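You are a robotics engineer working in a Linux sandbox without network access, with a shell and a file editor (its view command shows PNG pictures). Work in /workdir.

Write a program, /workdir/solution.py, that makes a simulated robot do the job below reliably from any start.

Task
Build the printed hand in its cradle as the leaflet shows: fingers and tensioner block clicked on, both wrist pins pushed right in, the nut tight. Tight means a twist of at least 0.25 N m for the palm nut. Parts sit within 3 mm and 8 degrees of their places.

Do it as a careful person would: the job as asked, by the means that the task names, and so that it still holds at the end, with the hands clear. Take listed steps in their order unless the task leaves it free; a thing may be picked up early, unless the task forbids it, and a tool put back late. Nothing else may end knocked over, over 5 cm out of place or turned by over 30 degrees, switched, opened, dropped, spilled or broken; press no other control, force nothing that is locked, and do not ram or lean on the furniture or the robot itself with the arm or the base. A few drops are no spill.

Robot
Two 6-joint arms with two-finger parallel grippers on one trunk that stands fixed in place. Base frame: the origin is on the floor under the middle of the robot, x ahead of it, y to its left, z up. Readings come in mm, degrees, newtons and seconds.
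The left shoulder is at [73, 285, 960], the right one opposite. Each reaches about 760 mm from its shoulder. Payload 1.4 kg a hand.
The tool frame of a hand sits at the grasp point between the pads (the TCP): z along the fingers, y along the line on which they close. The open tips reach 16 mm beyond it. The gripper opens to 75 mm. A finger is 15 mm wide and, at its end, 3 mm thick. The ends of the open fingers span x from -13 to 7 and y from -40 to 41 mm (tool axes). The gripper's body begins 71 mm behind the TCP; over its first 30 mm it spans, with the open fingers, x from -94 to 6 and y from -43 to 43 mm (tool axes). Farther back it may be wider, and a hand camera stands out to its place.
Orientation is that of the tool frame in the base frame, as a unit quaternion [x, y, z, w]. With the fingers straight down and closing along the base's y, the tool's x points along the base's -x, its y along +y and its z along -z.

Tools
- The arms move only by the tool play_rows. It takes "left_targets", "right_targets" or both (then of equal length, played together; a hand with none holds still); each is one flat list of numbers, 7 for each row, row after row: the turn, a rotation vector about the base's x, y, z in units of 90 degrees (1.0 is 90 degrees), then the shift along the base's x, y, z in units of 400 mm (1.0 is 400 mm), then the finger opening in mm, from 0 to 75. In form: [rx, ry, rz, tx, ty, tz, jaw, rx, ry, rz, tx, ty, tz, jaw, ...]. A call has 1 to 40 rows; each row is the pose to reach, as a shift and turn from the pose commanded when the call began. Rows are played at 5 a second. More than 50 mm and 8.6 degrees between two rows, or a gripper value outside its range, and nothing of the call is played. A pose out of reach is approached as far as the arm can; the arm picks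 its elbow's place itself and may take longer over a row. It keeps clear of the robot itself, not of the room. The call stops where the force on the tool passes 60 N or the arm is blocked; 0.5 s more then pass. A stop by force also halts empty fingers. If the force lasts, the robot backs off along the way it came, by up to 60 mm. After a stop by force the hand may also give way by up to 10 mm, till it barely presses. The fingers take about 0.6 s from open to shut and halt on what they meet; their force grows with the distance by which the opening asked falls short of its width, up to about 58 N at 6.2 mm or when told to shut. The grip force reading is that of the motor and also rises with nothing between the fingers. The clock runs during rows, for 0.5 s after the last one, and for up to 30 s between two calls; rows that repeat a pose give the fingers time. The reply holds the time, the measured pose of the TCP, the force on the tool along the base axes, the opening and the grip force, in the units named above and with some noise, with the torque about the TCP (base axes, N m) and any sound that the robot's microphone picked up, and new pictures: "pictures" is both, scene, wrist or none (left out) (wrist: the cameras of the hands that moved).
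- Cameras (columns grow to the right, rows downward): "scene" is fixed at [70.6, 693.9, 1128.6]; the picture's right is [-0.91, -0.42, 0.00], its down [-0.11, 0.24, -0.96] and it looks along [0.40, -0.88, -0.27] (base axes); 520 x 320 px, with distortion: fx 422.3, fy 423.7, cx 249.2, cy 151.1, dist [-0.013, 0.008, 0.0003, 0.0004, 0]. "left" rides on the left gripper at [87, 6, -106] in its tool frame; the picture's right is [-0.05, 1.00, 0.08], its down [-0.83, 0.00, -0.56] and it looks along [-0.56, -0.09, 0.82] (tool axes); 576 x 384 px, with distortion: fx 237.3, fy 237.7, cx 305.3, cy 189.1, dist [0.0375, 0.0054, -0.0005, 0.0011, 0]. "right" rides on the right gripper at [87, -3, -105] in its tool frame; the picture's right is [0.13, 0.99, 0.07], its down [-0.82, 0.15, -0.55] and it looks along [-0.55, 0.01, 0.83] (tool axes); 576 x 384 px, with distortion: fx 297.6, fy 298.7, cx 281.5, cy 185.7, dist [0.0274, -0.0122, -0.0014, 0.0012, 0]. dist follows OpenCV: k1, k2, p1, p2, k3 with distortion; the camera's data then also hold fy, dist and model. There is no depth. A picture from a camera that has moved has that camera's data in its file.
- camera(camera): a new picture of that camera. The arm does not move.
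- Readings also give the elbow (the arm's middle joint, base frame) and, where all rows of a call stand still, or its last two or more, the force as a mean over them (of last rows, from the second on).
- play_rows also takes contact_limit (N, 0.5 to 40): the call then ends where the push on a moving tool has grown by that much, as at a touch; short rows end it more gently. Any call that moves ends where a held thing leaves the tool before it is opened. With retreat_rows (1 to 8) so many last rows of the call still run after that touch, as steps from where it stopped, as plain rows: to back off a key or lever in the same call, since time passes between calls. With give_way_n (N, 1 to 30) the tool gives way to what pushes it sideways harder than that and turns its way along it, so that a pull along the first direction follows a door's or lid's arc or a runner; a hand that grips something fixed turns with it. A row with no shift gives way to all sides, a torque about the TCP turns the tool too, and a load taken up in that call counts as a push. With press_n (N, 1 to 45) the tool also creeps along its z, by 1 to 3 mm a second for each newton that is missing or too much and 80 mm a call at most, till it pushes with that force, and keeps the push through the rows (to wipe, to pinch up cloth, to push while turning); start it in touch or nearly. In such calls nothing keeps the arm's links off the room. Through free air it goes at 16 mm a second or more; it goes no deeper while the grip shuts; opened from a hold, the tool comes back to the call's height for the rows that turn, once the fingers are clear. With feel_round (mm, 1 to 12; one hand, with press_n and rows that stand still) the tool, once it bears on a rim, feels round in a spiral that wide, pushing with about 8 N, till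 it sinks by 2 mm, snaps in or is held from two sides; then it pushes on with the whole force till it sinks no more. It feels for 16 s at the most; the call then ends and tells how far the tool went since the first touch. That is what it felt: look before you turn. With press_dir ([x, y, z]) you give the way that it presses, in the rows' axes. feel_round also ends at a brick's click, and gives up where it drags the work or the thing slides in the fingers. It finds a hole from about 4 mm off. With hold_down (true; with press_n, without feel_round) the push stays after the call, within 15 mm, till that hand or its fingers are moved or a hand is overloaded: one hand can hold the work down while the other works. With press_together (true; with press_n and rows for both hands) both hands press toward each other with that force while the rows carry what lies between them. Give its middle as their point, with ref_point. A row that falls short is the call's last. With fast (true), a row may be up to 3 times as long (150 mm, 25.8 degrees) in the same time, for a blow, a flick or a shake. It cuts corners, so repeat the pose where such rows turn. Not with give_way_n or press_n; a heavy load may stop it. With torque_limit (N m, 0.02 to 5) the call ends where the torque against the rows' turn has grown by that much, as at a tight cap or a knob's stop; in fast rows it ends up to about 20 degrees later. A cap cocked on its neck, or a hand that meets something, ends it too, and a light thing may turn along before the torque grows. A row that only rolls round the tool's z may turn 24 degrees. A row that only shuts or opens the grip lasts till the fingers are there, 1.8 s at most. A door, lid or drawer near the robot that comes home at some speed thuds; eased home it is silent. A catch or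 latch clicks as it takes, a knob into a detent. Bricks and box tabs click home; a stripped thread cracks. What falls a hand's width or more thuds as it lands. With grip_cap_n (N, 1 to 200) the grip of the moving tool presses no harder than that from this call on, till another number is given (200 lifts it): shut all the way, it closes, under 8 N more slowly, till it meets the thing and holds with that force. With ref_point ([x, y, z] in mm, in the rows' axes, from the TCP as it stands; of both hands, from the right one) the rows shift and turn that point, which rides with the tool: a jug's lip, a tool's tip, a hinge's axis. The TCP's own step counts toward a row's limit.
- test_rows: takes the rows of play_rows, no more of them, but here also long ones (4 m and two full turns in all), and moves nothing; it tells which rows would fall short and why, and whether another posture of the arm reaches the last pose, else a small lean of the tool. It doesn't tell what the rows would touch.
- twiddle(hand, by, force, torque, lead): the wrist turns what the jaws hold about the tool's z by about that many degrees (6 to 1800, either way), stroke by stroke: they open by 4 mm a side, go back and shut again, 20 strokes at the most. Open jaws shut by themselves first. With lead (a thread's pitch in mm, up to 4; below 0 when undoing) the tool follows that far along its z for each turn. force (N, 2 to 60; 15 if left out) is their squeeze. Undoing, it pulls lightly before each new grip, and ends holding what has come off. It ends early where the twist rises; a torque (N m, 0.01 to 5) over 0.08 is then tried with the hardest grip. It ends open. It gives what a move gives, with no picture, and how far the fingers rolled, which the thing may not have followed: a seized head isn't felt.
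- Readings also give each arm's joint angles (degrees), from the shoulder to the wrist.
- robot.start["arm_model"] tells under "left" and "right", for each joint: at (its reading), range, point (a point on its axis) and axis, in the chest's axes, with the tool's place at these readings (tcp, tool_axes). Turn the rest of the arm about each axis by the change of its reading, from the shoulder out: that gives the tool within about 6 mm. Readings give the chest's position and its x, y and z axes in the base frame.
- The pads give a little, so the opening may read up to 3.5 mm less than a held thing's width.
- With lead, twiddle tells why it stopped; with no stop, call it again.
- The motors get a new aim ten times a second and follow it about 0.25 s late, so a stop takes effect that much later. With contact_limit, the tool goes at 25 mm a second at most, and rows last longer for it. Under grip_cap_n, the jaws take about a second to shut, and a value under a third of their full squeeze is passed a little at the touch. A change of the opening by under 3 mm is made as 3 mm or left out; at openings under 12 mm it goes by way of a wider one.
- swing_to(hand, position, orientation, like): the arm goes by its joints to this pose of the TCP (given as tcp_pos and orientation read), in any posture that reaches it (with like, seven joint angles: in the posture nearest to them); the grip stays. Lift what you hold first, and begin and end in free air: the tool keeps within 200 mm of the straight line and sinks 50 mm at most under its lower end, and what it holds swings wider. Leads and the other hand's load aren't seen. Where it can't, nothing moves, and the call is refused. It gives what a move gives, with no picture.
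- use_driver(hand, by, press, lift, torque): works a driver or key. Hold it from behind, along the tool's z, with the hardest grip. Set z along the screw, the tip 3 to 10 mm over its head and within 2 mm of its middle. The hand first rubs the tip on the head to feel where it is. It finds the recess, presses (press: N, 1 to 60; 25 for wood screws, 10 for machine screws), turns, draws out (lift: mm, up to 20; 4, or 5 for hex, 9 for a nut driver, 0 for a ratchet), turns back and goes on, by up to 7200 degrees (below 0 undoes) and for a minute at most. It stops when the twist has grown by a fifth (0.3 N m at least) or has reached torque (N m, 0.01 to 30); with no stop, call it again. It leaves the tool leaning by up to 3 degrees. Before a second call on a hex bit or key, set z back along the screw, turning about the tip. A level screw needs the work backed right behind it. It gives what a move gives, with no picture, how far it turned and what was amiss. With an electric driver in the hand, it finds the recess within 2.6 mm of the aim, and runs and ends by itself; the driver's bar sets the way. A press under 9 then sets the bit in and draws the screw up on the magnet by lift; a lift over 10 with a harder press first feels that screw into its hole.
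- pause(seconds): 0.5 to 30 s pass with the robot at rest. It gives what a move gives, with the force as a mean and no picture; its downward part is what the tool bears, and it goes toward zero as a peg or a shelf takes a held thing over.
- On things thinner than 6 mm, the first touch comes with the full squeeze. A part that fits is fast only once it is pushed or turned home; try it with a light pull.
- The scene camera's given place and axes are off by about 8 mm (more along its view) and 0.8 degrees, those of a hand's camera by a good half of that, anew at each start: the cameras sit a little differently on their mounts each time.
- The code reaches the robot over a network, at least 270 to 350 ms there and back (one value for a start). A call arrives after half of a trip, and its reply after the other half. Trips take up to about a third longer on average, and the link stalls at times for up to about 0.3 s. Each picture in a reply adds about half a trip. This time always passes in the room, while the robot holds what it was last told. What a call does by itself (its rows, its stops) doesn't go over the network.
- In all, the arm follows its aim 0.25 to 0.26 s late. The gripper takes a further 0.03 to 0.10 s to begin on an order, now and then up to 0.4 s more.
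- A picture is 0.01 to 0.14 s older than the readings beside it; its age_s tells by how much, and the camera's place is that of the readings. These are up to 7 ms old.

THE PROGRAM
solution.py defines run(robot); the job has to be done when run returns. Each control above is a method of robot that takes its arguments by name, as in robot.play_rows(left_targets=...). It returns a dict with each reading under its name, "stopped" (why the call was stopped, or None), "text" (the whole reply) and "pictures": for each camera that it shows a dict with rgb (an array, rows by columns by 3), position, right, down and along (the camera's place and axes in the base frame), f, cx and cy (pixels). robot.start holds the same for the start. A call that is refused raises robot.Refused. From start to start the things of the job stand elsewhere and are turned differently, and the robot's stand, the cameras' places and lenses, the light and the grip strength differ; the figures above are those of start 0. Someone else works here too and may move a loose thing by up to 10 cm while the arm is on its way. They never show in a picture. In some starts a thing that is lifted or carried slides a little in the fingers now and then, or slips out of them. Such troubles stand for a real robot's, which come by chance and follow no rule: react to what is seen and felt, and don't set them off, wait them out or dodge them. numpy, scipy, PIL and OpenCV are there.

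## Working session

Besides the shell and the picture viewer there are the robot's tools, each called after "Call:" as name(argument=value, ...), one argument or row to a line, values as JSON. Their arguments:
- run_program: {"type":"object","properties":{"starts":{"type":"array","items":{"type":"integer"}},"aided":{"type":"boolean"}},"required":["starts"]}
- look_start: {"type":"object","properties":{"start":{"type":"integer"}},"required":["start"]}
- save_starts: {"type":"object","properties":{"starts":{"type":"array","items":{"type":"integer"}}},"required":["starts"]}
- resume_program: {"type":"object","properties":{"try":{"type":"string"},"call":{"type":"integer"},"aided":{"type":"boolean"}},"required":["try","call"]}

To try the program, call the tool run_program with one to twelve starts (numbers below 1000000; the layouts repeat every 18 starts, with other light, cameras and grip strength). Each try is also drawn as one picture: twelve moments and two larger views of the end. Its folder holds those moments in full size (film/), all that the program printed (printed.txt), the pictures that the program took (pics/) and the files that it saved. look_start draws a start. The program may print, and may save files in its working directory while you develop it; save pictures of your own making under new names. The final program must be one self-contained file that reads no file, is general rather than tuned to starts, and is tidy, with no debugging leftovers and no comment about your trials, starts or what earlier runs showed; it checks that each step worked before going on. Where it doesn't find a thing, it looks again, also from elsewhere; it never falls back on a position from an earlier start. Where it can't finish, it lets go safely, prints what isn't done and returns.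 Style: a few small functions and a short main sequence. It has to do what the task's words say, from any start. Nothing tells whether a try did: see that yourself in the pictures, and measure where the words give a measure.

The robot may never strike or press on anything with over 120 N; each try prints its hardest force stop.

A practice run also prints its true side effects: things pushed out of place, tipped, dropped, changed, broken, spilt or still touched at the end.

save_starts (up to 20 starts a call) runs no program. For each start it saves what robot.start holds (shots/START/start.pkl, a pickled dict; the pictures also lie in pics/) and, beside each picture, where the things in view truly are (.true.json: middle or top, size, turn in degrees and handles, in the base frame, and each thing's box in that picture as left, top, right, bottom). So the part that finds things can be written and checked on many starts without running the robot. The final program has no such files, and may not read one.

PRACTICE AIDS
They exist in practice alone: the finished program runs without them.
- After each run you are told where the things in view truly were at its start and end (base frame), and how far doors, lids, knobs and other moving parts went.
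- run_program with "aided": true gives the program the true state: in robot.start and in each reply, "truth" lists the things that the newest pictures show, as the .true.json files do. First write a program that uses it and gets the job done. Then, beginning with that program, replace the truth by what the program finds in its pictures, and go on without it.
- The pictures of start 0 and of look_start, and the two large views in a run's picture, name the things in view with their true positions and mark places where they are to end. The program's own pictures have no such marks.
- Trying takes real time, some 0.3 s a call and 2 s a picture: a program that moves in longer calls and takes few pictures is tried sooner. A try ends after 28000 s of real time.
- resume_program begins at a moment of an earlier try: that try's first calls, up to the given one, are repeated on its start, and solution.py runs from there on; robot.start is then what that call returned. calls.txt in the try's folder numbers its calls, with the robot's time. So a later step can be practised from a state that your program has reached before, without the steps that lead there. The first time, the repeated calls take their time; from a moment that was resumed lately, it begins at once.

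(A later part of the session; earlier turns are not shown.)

```bash
cd /workdir && cat src/60_plan.py src/20_shapes.py
```

```text
# ---------------------------------------------------------------- the parts, in the leaflet's order

PAD, FINGERTIP = np.array([[-2, 0, 8], [5.7, 0, 14.2]])
HEAD_RIM = np.array([-11.4, 0, 8.3])  # where a finger meets a wrist pin from behind
ON_PALM = [(46, y, 20.7) for y in range(-40, 41, 10)]  # where a fingertip can hold the hand down
ON_LINKS = [moved(knuckle, (x, 0, 18.1)) for knuckle, *_ in FINGERS.values() for x in (-16, 13, 24)]


class Part(Thing):
    """A loose part. It goes to its place on a base from an offset, the entry, where it may first touch.

    Each grip is a point, a closing direction and a width; those as wide as the first serve to mount the part.
    """

    def __init__(self, name, colour, solids, base, place, entry, grips, falls=(), turns=(0,), lean=12, clicks=False):
        super().__init__(name, colour, solids)
        self.base, self.places, self.entry = base, [place @ at(yaw=turn) for turn in turns], entry
        self.grips, self.lean, self.clicks, self.touched, self.mounted = grips, lean, clicks, False, False
        for fall in map(pose, falls):
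            self.rests.append(at(z=-moved(fall, self.shape.corners)[:, 2].min()) @ fall)

    def likely_rests(self):
        return self.rests if self.touched else self.rests[:1]


def finger_part(name, colour, solids, base, place, middle, end):
    grips = [((middle, 0, 9.5), Y, 16.4), ((middle, 0, 9), Z, 18), ((end / 2 - 3.6, 0, 9), X, end + 7.3)]
    return Part(f'{colour} {name}', colour, solids, base, place, 13 * Z, grips, (90 * X, -90 * X, 180 * X), clicks=True)


def wrist_pin(name, cuff, side):
    solids = [(prism(circle(0, 0, 9.6, 6), -11.1, 0, 0), 'own'), (prism(circle(0, 0, 2.9), 0, 16.2, 0), 'steel')]
    return Part(name, 'black', solids, cuff, at(54.4, 40.2 * side, 14.4, -90 * side), 17 * side * Y,
                [((-12.5, 0, 0), Y, 19.2), ((3, 0, 0), X, 28.2)], [-90 * Y], lean=-24)


def kit(cradle):
    palm = Part('palm', 'blue', palm_solids(), cradle, at(), 8.5 * Z,
                [((3.5, 0, 14), unit(Y + skew * X), 14.8) for skew in (0, 0.5, -0.5)] + [((-22, 0, 12), Y, 64.6)])
    links = [finger_part('link', colour, link_solids(length), palm, knuckle, length / 2 - 2, length + 7.3)
             for colour, (knuckle, length, _, _) in FINGERS.items()]
    tips = [finger_part('tip', link.colour, tip_solids(length), link, at(joint), 17, length)
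            for link, (_, joint, length, _) in zip(links, FINGERS.values())]
    bar = Part('tendon bar', 'pink', [slab(6.9, 24.4, 14.2), dot(0, 0, 3.6, 14.2)], palm, at(27.7, 0, 4.1), 23 * Z,
               [((0, 0, 10), Y, 48.8), ((0, 0, 8), X, 13.8), ((0, 0, 7), Z, 14.6)], (90 * Y, -90 * Y), (0, 180))
    cover = Part('cover', 'white', cover_solids(), palm, at(0, 0, 20.7), 16.6 * Z, [((14.9, 0, 7.5), X, 53)])
    nut = Part('nut', 'brass', [(prism(circle(0, 0, 12.4, 24), 0, 11.4), 'own'), dot(0, 0, 3.2, 11.4)], palm,
               at(2.2, 0, 37.3), 1 * Z, [((0, 0, 8.5), Y, 24.8)], turns=range(0, 360, 20), lean=0)
    cuff = Part('cuff', 'blue', cuff_solids(), palm, at(-78.8), 24 * Z,
                [((0, 0, 51), Y, 14.6), ((0, 0, 51), X, 25.4), ((54, 37, 15), Y, 6), ((54, -37, 15), Y, 6)])
    pins = [wrist_pin('first wrist pin', cuff, -1), wrist_pin('second wrist pin', cuff, 1)]
    block = Part('tensioner block', 'white', [slab(19.7, 13.8, 17), *(dot(x, 0, 2.8, 17.5) for x in (-11.6, 0, 11.6))],
                 cuff, at(z=43.1), 9.7 * Z,
                 [((0, 0, 10), Y, 27.6), ((0, 0, 9), X, 39.6), ((0, 0, 8.5), Z, 17.4)], (90 * X, -90 * X), (0, 180), clicks=True)
    return [palm, *links, *tips, bar, cover, nut, cuff, *pins, block]


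# ---------------------------------------------------------------- planning

TRUNK = Shape([(box(-100, 166, -440, 440, 789, 864), 'own')]
              + [(prism(circle(60, y, 70), 900, 1040), 'own') for y in (300, -300)], 100)
Grasp = collections.namedtuple('Grasp', 'cost arm hold width opening slack mounts')


@functools.cache
def gripper_points(side, opening):
    bulk = [box(-94, 0, -45, 45, -90, -69), prism(circle(-44, 0, 36, 8), -200, -90), box(0, 99, -20, 20, -131, -112)]
    shape = Shape(jaw_solids(side, opening) + [(corners, 'bulk') for corners in bulk], 4)
    return np.vstack([shape.points, shape.corners])


def clearance(world, arm, T, opening, part, part_pose):
    """The room that the open gripper has at pose T, with the part lying at part_pose."""
    points = gripper_points(arm.side, round(min(opening, 75)))
    as_read = moved(arm.foot.base @ forward(arm.joints(T)), points)
    allowance, points = 0.05 * norm((points - PAD) * (1, 0.3, 1), axis=1), moved(T, points)
    room = points[:, 2] - world.level + 6 - allowance
    for thing in world.things:
        if thing.frame:
            inside = moved(inv(part_pose if thing is part else thing.pose()), points) / world.scale
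            close = norm(inside - thing.shape.middle, axis=1) < thing.shape.radius + 15
            if close.any():
                room[close] = np.minimum(room[close], thing.shape.depths(inside[close]).min(1))
    return min((room - allowance).min(), TRUNK.depths(np.vstack([points, as_read])).min() / 3)


def grasps(world, arms, part, T, slacks=((0, 0, 0),)):
    """All ways to hold a part that lies at pose T. With slack, the closing jaws turn the part into line."""
    down = -T[2, :3]
    for (number, (point, axis, width)), sign in itertools.product(enumerate(part.grips), (1, -1)):
        if abs(axis @ down) > 0.5:
            continue
        allowed = [slack for slack in slacks if np.radians(abs(slack[0])) * width < np.ptp(part.shape.corners @ down) / 2]
        square = at(*np.multiply(point, world.scale))
        square[:3, 0], square[:3, 1] = unit(np.cross(sign * axis, down)), sign * axis
        square[:3, 2] = np.cross(square[:3, 0], square[:3, 1])
        for lean in range(-54, 61, 6):
            hold = square @ pose((0, -lean, 0)) @ at(*-PAD * (part.lean != 0, 1, 1))
            deepest = ((moved(hold, [(5.7, 0, 14.2), (-6.4, 0, 14.2)]) - square[:3, 3]) @ down).max()
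            hold = at(*(6 * world.scale - deepest) * down) @ hold
            mounts = width == part.grips[0][2] and down[2] < -0.9 and abs(lean - part.lean) <= (18 if part.lean else 0)
            for arm, slack, place in itertools.product(arms, allowed, part.places[:len(part.places) // 2 or 1]):
                cost = 4 * (number > 0) + ((lean - part.lean) / 10) ** 2 + norm(slack)
                across = (width * world.scale + 14 * abs(np.sin(np.radians(slack[2])))) / np.cos(np.radians(slack[2]))
                yield Grasp(cost, arm, inv(part.places[0]) @ place @ hold, width * world.scale, across, slack,
                            mounts and not any(slack))


def tool_pose(grasp, T):
    rise = np.sin(np.radians(abs(grasp.slack[0]))) * grasp.opening / 2
    return at(z=rise) @ T @ grasp.hold @ pose(grasp.slack, PAD) @ at(*-PAD)


def feasible(world, part, T, options, gap, most=10, least_room=0):
    """The cheapest grasps that reach the part at pose T and have room with the jaws a gap wider than the part."""
    opened = [grasp._replace(opening=grasp.opening + gap) for grasp in options]
    rated = [grasp._replace(cost=grasp.cost + grasp.arm.strain(tool_pose(grasp, T))) for grasp in opened]
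    chosen = []
    for grasp in sorted(rated, key=cost_of):
        if grasp.cost < np.inf and sum(other.arm is grasp.arm for other in chosen) < most:
            room = clearance(world, grasp.arm, tool_pose(grasp, T), grasp.opening, part, T)
            if room > least_room:
                chosen.append(grasp._replace(cost=grasp.cost + max(3 - room, 0) ** 2))
    return sorted(chosen, key=cost_of)


def cost_of(option):
    return option[0]


def mountings(world, arms, part):
    """The grasps with which a part can be put in its place."""
    found = []
    for place in part.places[:2]:
        T = part.base.pose() @ world.rescaled(place)
        found += feasible(world, part, T, [grasp for grasp in grasps(world, arms, part, T) if grasp.mounts], 4)
    return sorted(found, key=cost_of)


def pickups(world, arms, part, most=10):
    slacks = [(0, 0, 0)] + [(roll, 0, yaw) for roll in (-24, -12, 0, 12, 24) for yaw in (-40, -20, 0, 20, 40) if roll or yaw]
    for allowed, gap, least_room in ((slacks[:1], 12, 0), (slacks, 9, 0), (slacks, 7, -2.5)):
        found = feasible(world, part, part.pose(), grasps(world, arms, part, part.pose(), allowed), gap, most, least_room)
        if found:
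            break
    return found


def straddling(a, b, lean):
    """The tool's pose with a fingertip on each of two points."""
    T = at(*(a + b) / 2)
    T[:3, 0], T[:3, 1] = unit(np.cross(Z, b - a)), unit(b - a)
    T[:3, 2] = np.cross(T[:3, 0], T[:3, 1])
    return T @ pose((0, -lean, 0)) @ at(-5.7 if lean > 0 else 6.4, 0, -14.2)


def plan_bridge(world, arms, palm, spot, anchors):
    """The arm, the pose and the anchor with which one fingertip best presses on a spot while the other holds the palm down."""
    def cost(option):
        arm, T, anchor = option
        q, behind = arm.joints(T), (spot[:3, 3] - anchor) @ spot[:3, 0]
        if behind < 30 or norm(anchor - spot[:3, 3]) > 77 or strain(q) == np.inf:
            return np.inf
        ahead = lead(q, -35 * behind / (behind - 15) * T[2, :3], FINGERTIP)
        return strain(q) + min(strain(q + ahead), 30) + norm(ahead) / 3 + 400 / behind + 16 * (1 + T[2, 2])
    return min(((arm, straddling(*(spot[:3, 3], anchor)[::way], lean), anchor)
                for anchor in moved(palm.pose(), np.multiply(anchors, world.scale))
                for arm, way, lean in itertools.product(arms, (1, -1), range(-21, 46, 6))), key=cost)


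def plan_tap(world, arms, pin, T):
    """The way to stand with both fingers behind the head of a pin at pose T."""
    options = [Grasp(((lean - 6) / 10) ** 2, arm, at(-36, 0, 8, yaw) @ pose((0, 180 - lean, 0)) @ at(3, 0, -4), 0, 0, (0, 0, 0), False)
               for arm, yaw, lean in itertools.product(arms, (90, -90), range(-18, 37, 6))]
    return feasible(world, pin, T, options, 14, least_room=-np.inf)[0]


def plan_stroke(arm, centre):
    """The longest run of poses that turn the tool clockwise about a point, each as upright as the arm's reach allows."""
    tilts = [pose(lean * unit(np.cross((centre - arm.foot.base)[:3, 3], Z)), centre[:3, 3]) for lean in np.arange(0, 4, 0.25)]
    poses = np.array([[tilt @ at(yaw=yaw) @ pose(180 * X) @ at(2.5, 0, -10) for tilt in tilts] for yaw in range(0, 360, 7)])
    poses = poses[np.arange(len(poses)), (arm.strain(poses) < np.inf).argmax(1)]
    poses = poses[np.argsort(arm.joints(poses)[:, 5])]
    return max(np.split(poses, np.flatnonzero(arm.strain(poses) == np.inf)), key=len)[1:]


def cells(points):
    """Columns and rows in a map of the table."""
    return np.int32((points[:, :2] + (0, 1100)) / 2)


def free_poses(world, part, cradle, rest):
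    """Poses on the table, lying on the given face, that leave a part room; and that room."""
    lying = world.rescaled(at(*-moved(rest, part.shape.middle)[:2]) @ rest)
    poses = np.vstack([shifted(at(450, 0, world.level, yaw) @ lying, around(260, 20), around(900, 20))
                       for yaw in range(0, 360, 15)])
    free = np.zeros((1100, 450), np.uint8)
    cv2.fillConvexPoly(free, cells(moved(cradle.pose(), [(220, 520, 0), (-98, 520, 0), (-160, 0, 0), (-98, -520, 0), (220, -520, 0)])), 1)
    free[:, :95] = 0
    for thing in world.things:
        if thing.frame and thing is not part:
            cv2.fillConvexPoly(free, cv2.convexHull(cells(moved(thing.pose(), thing.shape.corners * world.scale))), 0)
    rim = part.shape.corners[ConvexHull(moved(rest, part.shape.corners)[:, :2]).vertices]
    probes = np.vstack([rim, part.shape.skin[:int(part.shape.radius)]])
    distances, room = 2 * cv2.distanceTransform(free, cv2.DIST_L2, 5), np.inf
    for probe in np.insert(probes * world.scale, 3, 1, axis=1):
        column, row = cells(poses @ probe).T
        room = np.minimum(room, distances[row, column])
    return poses[room > 8], room[room > 8]


def plan_rest(world, arm, part, cradle):
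    """A pose on the table where an arm can lay down the part that it holds."""
    poses, room = free_poses(world, part, cradle, max(part.rests, key=lambda rest: rest[2, :3] @ part.pose()[2, :3]))
    return poses[(arm.strain(poses @ inv(part.frame.local())) - np.minimum(room, 60) + 99 * (poses[:, 0, 3] < 300)).argmin()]


def plan_relay(world, arms, part, cradle, onward):
    """A grasp and a pose on the table that bring a part to where one of the onward grasps can take it."""
    first = pickups(world, arms, part, 10 if part.pose()[2, 2] > 0.9 else 40)
    for rest in part.rests:
        usable = [grasp for grasp in first if (rest @ grasp.hold)[2, 2] < -0.45 and abs((rest @ grasp.hold)[2, 1]) < 0.3]
        if not usable:
            continue
        poses, room = free_poses(world, part, cradle, rest)
        leaving = np.array([grasp.cost + 10 * (1 + (rest @ grasp.hold)[2, 2]) + grasp.arm.strain(poses @ grasp.hold)
                            for grasp in usable])
        taking = np.array([grasp.cost + grasp.arm.strain(poses @ inv(rest) @ part.rests[0] @ grasp.hold) for grasp in onward])
        costs = (leaving.min(0) + taking.min(0) + 10 * ramp(room, 40, 8)
                 + norm(poses[:, :2, 3] - part.pose()[:2, 3], axis=1) / 200 + 4 * ramp(poses[:, 0, 3], 340, 240))
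        for i in np.argsort(costs)[:min(300, np.isfinite(costs).sum())]:
            pair = usable[leaving[:, i].argmin()], onward[taking[:, i].argmin()]
            if all(clearance(world, grasp.arm, poses[i] @ grasp.hold, grasp.width + 12, part, poses[i]) > 0
                   for grasp in pair[:1 + (rest is part.rests[0])]):
                return pair[0], poses[i]
    return None


def plan(world, arms, part, cradle):
    """How to take a part next: a grasp, and where to set it down first if it can't go straight to its place."""
    options = mountings(world, arms, part)
    for margin in (8, np.inf) if options else ():
        onward = [grasp for grasp in options if grasp.cost < options[0].cost + margin]
        alike = [grasp._replace(hold=inv(place) @ part.places[0] @ grasp.hold) for grasp in onward for place in part.places]
        direct = feasible(world, part, part.pose(), alike, 8) if part.pose()[2, 2] > 0.9 else []
        found = (direct[0], None) if direct else plan_relay(world, arms, part, cradle, onward)
        if found:
            return found
    raise Trouble('it cannot be reached')


# ---------------------------------------------------------------- the kit
# All parts of a kit grow or shrink together; these are the measures at scale 1. The hand's frame lies between
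# the cradle's pegs, with x towards the fingers and y towards the thumb.

FINGERS = {  # knuckle, length of the link, of the tip, and of the cradle's rest
    'green': (at(67.7, -39.1, 0, -12), 38.0, 35.5, 69.5),
    'yellow': (at(75.0, -13.1, 0, -4), 46.4, 42.3, 84.0),
    'orange': (at(77.1, 13.1, 0, 3), 48.7, 45.8, 89.3),
    'red': (at(71.8, 39.1, 0, 10), 44.1, 42.3, 81.8),
    'purple': (at(22.1, 60.2, 0, 46), 35.7, 33.8, 64.3)}


def finger_section(x, width=8.2, height=18.1):
    k = width / 8.2
    return prism(mirrored([(width, 0), (width, height - 2.4 * k), (4.4 * k, height - 0.4 * k), (0, height)], 0), x, x, 0)


def finger_body(x0, x1):
    return [(np.vstack([finger_section(x0), finger_section(x1)]), 'own')]


def lobe(root, end, height, cut):
    """Outline of a lug with two cut corners."""
    neck = end - cut * np.sign(end - root)
    return [(root, 0), (neck, 0), (end, cut), (end, height - cut), (neck, height), (root, height)]


def fork(x):
    cheeks = [(prism(lobe(x - 8.8, x + 7.3, 13.7, 3.9), 4.1 * side, 8.2 * side, 1), 'own') for side in (1, -1)]
    return cheeks + [(prism(circle(x, 7.7, 1.8, 12), -4.1, 4.1, 1), 'steel')]


def hook():
    return [(prism([(-7.3, 10), (-7.3, 12.6), (-3.3, 16.6), (9, 16.6), (9, 10)], -3.7, 3.7, 1), 'own'),
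            (box(-7.3, -2.7, -3.7, 3.7, 2.3, 10), 'own'), (box(2.7, 9, -3.7, 3.7, 2.3, 10), 'own')]


def dot(x, y, radius, top):
    return prism(circle(x, y, radius), top - 1, top + 0.1), 'dot'


def slab(x, y, height):
    return prism(mirrored(mirrored([(x, y - 2.2), (x - 2.2, y)], 0), 1), 0, height), 'own'


def arch(width, shoulder, top):
    """Outline of half an ellipse on two upright walls."""
    return np.vstack([(width, 0), circle(0, 0, 1)[:9] * (width, top - shoulder) + (0, shoulder), (-width, 0)])


def link_solids(length):
    return hook() + finger_body(9, length - 8.8) + fork(length)


def tip_solids(length):
    seam = finger_section(length - 14.6, 8, 17.2)
    cap = np.vstack([seam, finger_section(length - 3.5, 6.8, 14.3), finger_section(length, 4.5, 7.9)])
    return hook() + [(np.vstack([finger_section(9), seam]), 'own'), (cap, 'black')]


def palm_solids():
    solids = [(prism(mirrored([(-12.7, 32.3), (-8.3, 33.54)], 1), 0, 20.7), 'own'),
              (box(41.4, 54.1, -47.6, 47.6, 0, 20.7), 'own'),
              (prism(mirrored([(-8.3, 28), (41.4, 41.8)], 1), 0, 4.1), 'own'),
              (prism(circle(2.2, 0, 7.4), 4.1, 20.7), 'own'),
              (prism(circle(2.2, 0, 3), 20.7, 37.3), 'steel'), (prism(circle(27.7, 0, 3.1), 4.1, 27), 'steel')]
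    for side in (1, -1):
        solids += [(prism(np.array([(-8.3, 28), (-8.3, 33.54), (41.4, 47.6), (41.4, 41.8)]) * (1, side), 0, 20.7), 'own'),
                   (prism(lobe(-16.8, -32.6, 23.7, 4.1) + [(-12.7, 0), (-12.7, 20.7)], 26.3 * side, 32.3 * side, 1), 'own'),
                   dot(0, 22.2 * side, 4.6, 4.1)]
    for colour, (knuckle, *_) in FINGERS.items():
        stub = fork(0) + finger_body(-30 if colour == 'purple' else -24, -8.8) + [dot(-12.3, 0, 3.8, 18.1)]
        solids += [(moved(knuckle, corners), paint) for corners, paint in stub]
    return solids


def cover_solids():
    return [(prism(mirrored([(-11.7, 31.9), (37.3, 45.5), (41.5, 41.3)], 1), 0, 8.4), 'own'),
            dot(2.2, 0, 3.2, 8.4), dot(27.7, 0, 3.2, 8.4)]


def cuff_solids():
    outer, inner = arch(40.2, 14.6, 42.4), arch(35.4, 14.6, 37.9)
    solids = [(prism([*outer[i:i + 2], *inner[i:i + 2]], -47.1, 42.7, 0), 'own') for i in range(len(outer) - 1)]
    for side in (1, -1):
        solids += [(prism(lobe(42.7, 62.9, 23.6, 3.9), 34 * side, 40.2 * side, 1), 'own'),
                   (prism(circle(54.4, 14.4, 4.3), 33.9 * side, 40.3 * side, 1), 'dot')]
    return solids + [(box(-19.9, 19.9, -13.6, 13.6, 40.6, 43.1), 'own'), (box(-12.7, 12.7, -7.3, 7.3, 43.1, 52.8), 'own')]


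def cradle_solids():
    return ([(box(-145.5, 135.3, -95.2, 132.5, -19.8, -13.9), 'own'), (box(-104.3, -92.3, 52.2, 124.7, -15, -13.8), 'dot'),
             (box(-132, -1.7, -46.8, 46.8, -13.9, 0), 'rest'), (box(-132, -128, -46.8, 46.8, 0, 4.9), 'rest'),
             (prism(mirrored([(-1.7, 46.8), (66, 55.6)], 1), -13.9, 0), 'rest'),
             (prism(arch(34, 15.5, 37), -113.3, -49.8, 0), 'rest')]
            + [(moved(knuckle, box(-28, rest, -9.9, 9.9, -13.9, 0)), 'rest') for knuckle, _, _, rest in FINGERS.values()]
            + [(prism(circle(0, 22.2 * side, 2.7), 0, 8.5), 'steel') for side in (1, -1)])


def jaw_solids(side, opening):
    """The two fingers of a gripper, in its tool frame."""
    sign = 1 if side == 'left' else -1
    tip = [(14.2, -6.4, 0, 2.7), (-12.4, -30.2, 1, 7.45)]
    solids = [box(-45, 5.7, sign * (opening / 2 - 35.1), sign * (opening / 2 + 3), -69.1, -64.3)]
    for way, root in ((sign, [(-49.5, -61.9, 3, 23), (-69.1, -94, 3, 23)]),
                      (-sign, [(-54.5, -65.7, 3, 25.1), (-62.5, -80, 3, 25.1)])):
        rings = [box(back, 5.7, way * (opening / 2 + inner), way * (opening / 2 + outer), z, z)
                 for z, back, inner, outer in tip + root]
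        solids += [np.vstack(pair) for pair in zip(rings, rings[1:])]
    return [(corners, 'own') for corners in solids]
```

```bash
cd /workdir && cat src/10_geometry.py dev/harness.py dev/build.sh
```

```text
"""Builds the printed hand in its cradle.

Every part is known as a set of convex solids. The hand cameras find the parts by fitting the
edges of these models, which also calibrates the arms, and guide each part into its place.
Lengths are in mm, angles in degrees, poses are 4 x 4 matrices.
"""
import collections
import contextlib
import functools
import itertools

import cv2
import numpy as np
from numpy.linalg import inv, norm
from scipy import sparse
from scipy.sparse.linalg import spsolve
from scipy.spatial import ConvexHull
from scipy.spatial.transform import Rotation


# ---------------------------------------------------------------- poses

X, Y, Z = np.eye(3)


def pose(turn=(0, 0, 0), shift=(0, 0, 0)):
    T = np.eye(4)
    T[:3, :3] = cv2.Rodrigues(np.radians(np.array(turn, float)))[0]
    T[:3, 3] = shift
    return T


def at(x=0.0, y=0.0, z=0.0, yaw=0.0):
    return pose((0, 0, yaw), (x, y, z))


def moved(T, points):
    return np.asarray(points) @ T[:3, :3].T + T[:3, 3]


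def twist(T):
    """The six numbers (turn, shift) of a pose."""
    return np.r_[np.degrees(cv2.Rodrigues(T[:3, :3])[0].ravel()), T[:3, 3]]


def untwist(x):
    return pose(x[:3], x[3:6])


def near(A, B, shift, turn):
    difference = twist(inv(A) @ B)
    return norm(difference[3:]) < shift and norm(difference[:3]) < turn


def yaw_of(T):
    return np.degrees(np.arctan2(T[1, 0], T[0, 0]))


def unit(v):
    return v / np.maximum(norm(v, axis=-1, keepdims=True), 1e-9)


def ramp(value, zero, one):
    return np.clip((value - zero) / (one - zero), 0, 1)


def shifted(T, *steps):
    """The pose T moved to each point of a grid."""
    shifts = np.array(list(itertools.product(*steps)))
    poses = np.tile(T, (len(shifts), 1, 1))
    poses[:, :len(steps), 3] += shifts
    return poses


def around(reach, step):
    return np.arange(-round(reach / step), round(reach / step) + 1) * step


# ---------------------------------------------------------------- solids

def prism(outline, low, high, axis=2):
    """Corners of an outline that is drawn out along one axis."""
    outline = np.array(outline, float)
    return np.vstack([np.insert(outline, axis, level, axis=1) for level in (low, high)])


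def box(x0, x1, y0, y1, z0, z1):
    return prism([(x0, y0), (x1, y0), (x1, y1), (x0, y1)], z0, z1)


def circle(a, b, radius, corners=16):
    angle = np.arange(corners) * 2 * np.pi / corners
    return np.c_[a + radius * np.cos(angle), b + radius * np.sin(angle)]


def mirrored(outline, axis):
    outline = np.array(outline, float)
    return np.vstack([outline, outline * np.where(np.arange(outline.shape[1]) == axis, -1, 1)])


class Shape:
    """A union of convex solids, each with its corners and paint, and points along its edges."""

    def __init__(self, solids, spacing=1.2):
        self.solids = [corners for corners, _ in solids]
        self.paints = np.array([paint for _, paint in solids])
        self.corners = np.vstack(self.solids)
        hulls = [ConvexHull(corners) for corners in self.solids]
        planes = [np.unique(hull.equations.round(5), axis=0) for hull in hulls]
        self.planes = np.vstack(planes)
        self.first_plane = np.cumsum([0] + [len(p) for p in planes[:-1]])
        rows, first = [], 0
        for number, hull in enumerate(hulls):
            for face, corner in np.argwhere(hull.neighbors > np.arange(len(hull.neighbors))[:, None]):
                normals = hull.equations[[face, hull.neighbors[face, corner]], :3]
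                a, b = np.delete(hull.simplices[face], corner) + first
                length = norm(self.corners[a] - self.corners[b])
                if normals[0] @ normals[1] < 0.995 and length > 0.4:
                    count = max(1, round(length / spacing))
                    rows += [(a, b, number, (i + 0.5) / count, length / count / spacing, *normals.ravel())
                             for i in range(count)]
            first += len(hull.points)
        rows = np.array(rows)
        self._keep(rows)
        self._keep(rows[self._exposed()])
        self.middle = (self.corners.min(0) + self.corners.max(0)) / 2
        self.radius = norm(self.corners - self.middle, axis=1).max()
        self.skin, self.skin_paints = self._scatter(hulls)

    def _scatter(self, hulls, count=400):
        """Points all over the surface, and their paints."""
        triangles = np.vstack([hull.points[hull.simplices] for hull in hulls])
        paints = np.repeat(self.paints, [len(hull.simplices) for hull in hulls])
        areas = norm(np.cross(triangles[:, 1] - triangles[:, 0], triangles[:, 2] - triangles[:, 0]), axis=1)
        random = np.random.default_rng(0)
        chosen = random.choice(len(areas), count, p=areas / areas.sum())
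        points = np.einsum('ni,nij->nj', random.dirichlet([2, 2, 2], count), triangles[chosen])
        outside = (self.depths(points) < 0.2).sum(1) == 1
        return points[outside], paints[chosen][outside]

    def _keep(self, rows):
        self.rows = rows
        a, b = self.corners[rows[:, :2].T.astype(int)]
        self.points, self.tangents = a + (b - a) * rows[:, 3:4], unit(b - a)
        self.owner, self.share = rows[:, 2].astype(int), np.minimum(rows[:, 4], 1)
        self.normals = rows[:, 5:].reshape(-1, 2, 3)

    def _exposed(self):
        """Edges that are neither buried in another solid nor flush with one of the same paint."""
        alike = self.paints[self.owner][:, None] == self.paints
        alike[np.arange(len(alike)), self.owner] = False
        keep = self.depths(self.points).min(1) > -0.05
        for face, other in (self.normals.transpose(1, 0, 2), self.normals.transpose(1, 0, 2)[::-1]):
            onward = self.points + 0.3 * unit(other - face * (face * other).sum(1, keepdims=True))
            below, above = self.depths(onward - 0.15 * face), self.depths(onward + 0.15 * face)
            keep &= ~(((below < 0) & alike).any(1) & (above.min(1) > 0))
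        return keep

    def _along_normals(self, vectors):
        return (np.float32(vectors)[:, None] @ self.planes[:, :3].T.astype(np.float32, 'C'))[:, 0]

    def depths(self, points):
        """About how far each point lies outside each solid."""
        return np.maximum.reduceat(self._along_normals(points) + np.float32(self.planes[:, 3]), self.first_plane, axis=1)

    def _crossings(self, eye, points, margin):
        """How far along the lines from eye to the points each plane is passed inwards, and the shape is met."""
        rate = self._along_normals(points - eye) + np.float32(1e-9)
        crossing = (margin - self.planes[:, :3] @ eye - self.planes[:, 3]).astype(np.float32) / rate
        inwards = np.where(rate < 0, crossing, 0)
        enter = np.maximum.reduceat(inwards, self.first_plane, axis=1)
        leave = np.minimum.reduceat(np.where(rate > 0, crossing, 1), self.first_plane, axis=1)
        return inwards, np.where(enter < leave, enter, 1).min(1)

    def hides(self, eye, points, margin=-0.08):
        """Which points lie behind the shape, seen from eye."""
        return self._crossings(eye, points, margin)[1] < 1

    def looks(self, eye, points):
        """What shows on the lines from eye to the points: a column for each paint, and the facing of the part's own."""
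        inwards, first = self._crossings(eye, points, 0)
        plane = (inwards == first[:, None]).argmax(1)
        paint = np.where(first < 1, self.paints[np.searchsorted(self.first_plane, plane, 'right') - 1], '')
        return paint[:, None] == np.unique(self.paints), self.planes[plane, :3] * (paint == 'own')[:, None]

    def edges(self, eye, most=5000):
        """Numbers of the edge points that show from eye."""
        facing = np.einsum('nij,nj->ni', self.normals, eye - self.points) > 0
        sharp = (self.normals[:, 0] * self.normals[:, 1]).sum(1) < 0.8
        index = np.flatnonzero((facing[:, 0] != facing[:, 1]) | (sharp & facing[:, 0]))
        index = index[::len(index) // most + 1]
        return index[~self.hides(eye, self.points[index])]




# ================= development harness
import pickle, sys, time, traceback, zlib
np.set_printoptions(suppress=True, precision=1, linewidth=200)
_run = run; ONLY = None
def _f(v, p=1): return '[' + ' '.join('%.*f' % (p, x) for x in v) + ']'
class Logged:
    def __init__(s, robot):
        s.r, s.start, s.Refused, s.n, s.truth = robot, robot.start, robot.Refused, 0, None
        s.f = None if getattr(robot, 'replay', 0) == 1 else open('log.pkl', 'wb'); s.put('start', {}, robot.start)
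    def put(s, name, kw, r):
        if s.f: pickle.dump(zlib.compress(pickle.dumps((name, kw, r)), 1), s.f); s.f.flush()
    def __getattr__(s, name):
        def call(**kw):
            r = getattr(s.r, name)(**kw); s.n += 1; s.put(name, kw, r); s.last = r
            if r.get('truth') and r.get('pictures'): s.truth = r['truth']
            extra = [l for l in r['text'].split('\n') if not l.startswith(('t:', 'left_', 'right_', 'chest', 'left joints', 'right joints', 'picture', 'truth', 'stops so'))] if name != 'camera' else []
            o = {k: v for k, v in kw.items() if 'targets' not in k and k != 'press_dir'}
            if extra:
                h = kw.get('hand') or ('left' if 'left_targets' in kw else 'right')
                print(f'    #{s.n} {name} F={r.get(h + "_ft_force")} w={r.get(h + "_opening")}', ' | '.join(extra)[:300])
            return r
        return call
def _wrap(owner, name, after):
    f = getattr(owner, name) if owner else globals()[name]
    def g(*a, **k):
        out = f(*a, **k); after(out, *a); return out
    setattr(owner, name, g) if owner else globals().__setitem__(name, g)
def _truth(w, p):
    if not LOG.truth or not p.frame: return ''
    m = w.middle(p); t = min(LOG.truth, key=lambda t: norm(np.array(t['centre']) - m) + 30 * (p.name.split()[-1] not in t['name']))
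    return f"| true {_f(np.array(t['centre']) - m)} {t['yaw']:.0f} {t.get('tilt')}" if p.name.split()[-1] in t['name'] else ''
def _pose(T): return _f(np.r_[T[:3, 3], yaw_of(T), np.degrees(np.arccos(np.clip(T[2, 2], -1, 1)))], 0)
def _plan(out, w, arms, p, c):
    g, relay = out
    print(f'#{LOG.n} t={time.process_time():.0f} PLAN {p.name} at', _pose(p.pose()), *([g.arm.side, 'cost %.0f w %.0f' % (g.cost, g.width), 'lean %.0f' % np.degrees(np.arcsin(-(p.pose() @ g.hold)[2, 0])), g.slack if any(g.slack) else ''] if g else ['NONE']), '' if relay is None else f'relay {_pose(relay)}')
_wrap(None, 'plan', _plan)
_wrap(World, 'find', lambda out, w, t, views, *a: len(views) < 18 and print(f'  #{LOG.n} find {t.name} {len(views)}v {t.score:.2f}', _pose(t.pose()) if out else 'NOT FOUND', _truth(w, t)))
def _track(out, w, v, t, *a):
    t.seen = out
    if out:
        a, b = moved(out.pose, t.shape.middle), moved(w.seen_from(v, t.pose()), t.shape.middle)
        t.news = 'e=%.2f c=%.2f lat %.1f ray %.1f rot %.1f' % (out.edges, out.colours, norm(np.cross(a, unit(b))), norm(a) - norm(b), norm(twist(inv(out.pose) @ w.seen_from(v, t.pose()))[:3]))
    else: t.news = 'unseen'
_wrap(World, 'track', _track)
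_wrap(Builder, 'confirm', lambda out, b, p: print(f'  #{LOG.n} confirm {out} {p.news}', _truth(b.world, p)))
_wrap(Builder, 'inspect_hold', lambda out, b, p, *a: print(f'  #{LOG.n} hold w={b.arm.opening} {p.news}', _f(twist(p.frame.local() @ b.grasp.hold)), _truth(b.world, p)))
def _off(b, p): return _f(twist(inv(b.seat(p)) @ p.pose()))
_wrap(Builder, 'lower', lambda out, b, p, *a: print(f'  #{LOG.n} LOWER {p.name}', _off(b, p), 'base', _off(b, p.base) if p.base is not b.cradle else ''))
_wrap(Builder, 'mount', lambda out, b, p, *a: print(f'  #{LOG.n} RESULT {p.name} {p.news}', _off(b, p), _truth(b.world, p)))
_wrap(Builder, 'fasten', lambda out, b, p: print(f'  #{LOG.n} FAST {p.name} True real={time.time() - T0:.0f}'))
_wrap(None, 'plan_bridge', lambda out, w, arms, palm, spot, *a: print(f'  #{LOG.n} BRIDGE', out[0].side, _f(moved(inv(spot), out[2])), _f(out[0].joints(out[1]), 0)))
_wrap(Builder, 'wind', lambda out, b, c, w: print(f'  #{LOG.n} WIND {out:.2f} z={b.parts[13].places[0][2, 3]:.1f}', *TQ) or TQ.clear()); TQ = []
_wrap(Arm, 'turn', lambda out, arm, poses, *a: TQ.append('%d:%.0f/%.0f' % (len(poses), 100 * arm.torque[2], norm((arm.tool() - poses[-1])[:3, 3]))))
def _press(out, arm, T, force=(0, 0, 0), *a):
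    if norm(force) > 4.5: print(f'      #{LOG.n} press {norm(force):.0f}', _f(arm.force, 0), _f(arm.torque, 2), _f(twist(inv(T) @ arm.tool())), arm.sounds.upper())
_wrap(Arm, 'press', _press)
_wrap(Arm, 'grip', lambda out, arm, jaw, *a: jaw == 0 and a and print(f'      #{LOG.n} grip {a} w={arm.opening}', LOG.last[arm.side + '_gripper_force'], arm.sounds.upper() if a else ''))
T0 = time.time()
_add = Builder.add
def _add2(b, p):
    if p.base is not b.cradle and not p.base.mounted or ONLY and not any(word in p.name for word in ONLY): return
    try: return _add(b, p)
    except Trouble: print('NOT DONE', p.name)
    except Exception: traceback.print_exc(file=sys.stdout)
    if b.grasp: b.recover(p)
_dh = Builder.drive_home
Builder.drive_home = lambda b, *pins: _dh(b, *[p for p in pins if p.mounted])
def _tap(out, b, p):
    w = b.world; v = p.seen and twist(inv(w.seen_from(b.arm.view, b.seat(p))) @ p.seen.pose)
    print(f'  #{LOG.n} TAP {p.name} {bool(out)} {p.news}', _f(v) if p.seen else '', 'cuff', _off(b, p.base), 'palm', _off(b, p.base.base), _truth(w, p))
_wrap(Builder, 'tap', _tap)
Builder.add = _add2
_wrap(Builder, 'take_stock', lambda out, b: print('STOCK scale %.3f level %.1f' % (b.world.scale, b.world.level), _pose(b.cradle.pose()), _pose(b.world.things[-1].pose()), ' '.join('%.2f' % p.score if p.frame else 'NO:' + p.name for p in b.parts)))
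_wrap(Builder, '__init__', lambda out, b, *a: globals().__setitem__('B', b))
def run(robot):
    global LOG
    LOG = Logged(robot); out = sys.stdout
    if LOG.f: sys.stdout = open('log.txt', 'w', buffering=1)
    try: _run(LOG)
    except Exception: traceback.print_exc(file=sys.stdout)
    finally: sys.stdout = out
#!/bin/bash
cd /workdir; cat src/[0-9]*.py > solution.py
for f in "$@"; do if [ $f = dev ]; then cat dev/harness.py >> solution.py; else cat $f >> solution.py; fi; done
python3 -m py_compile solution.py
```

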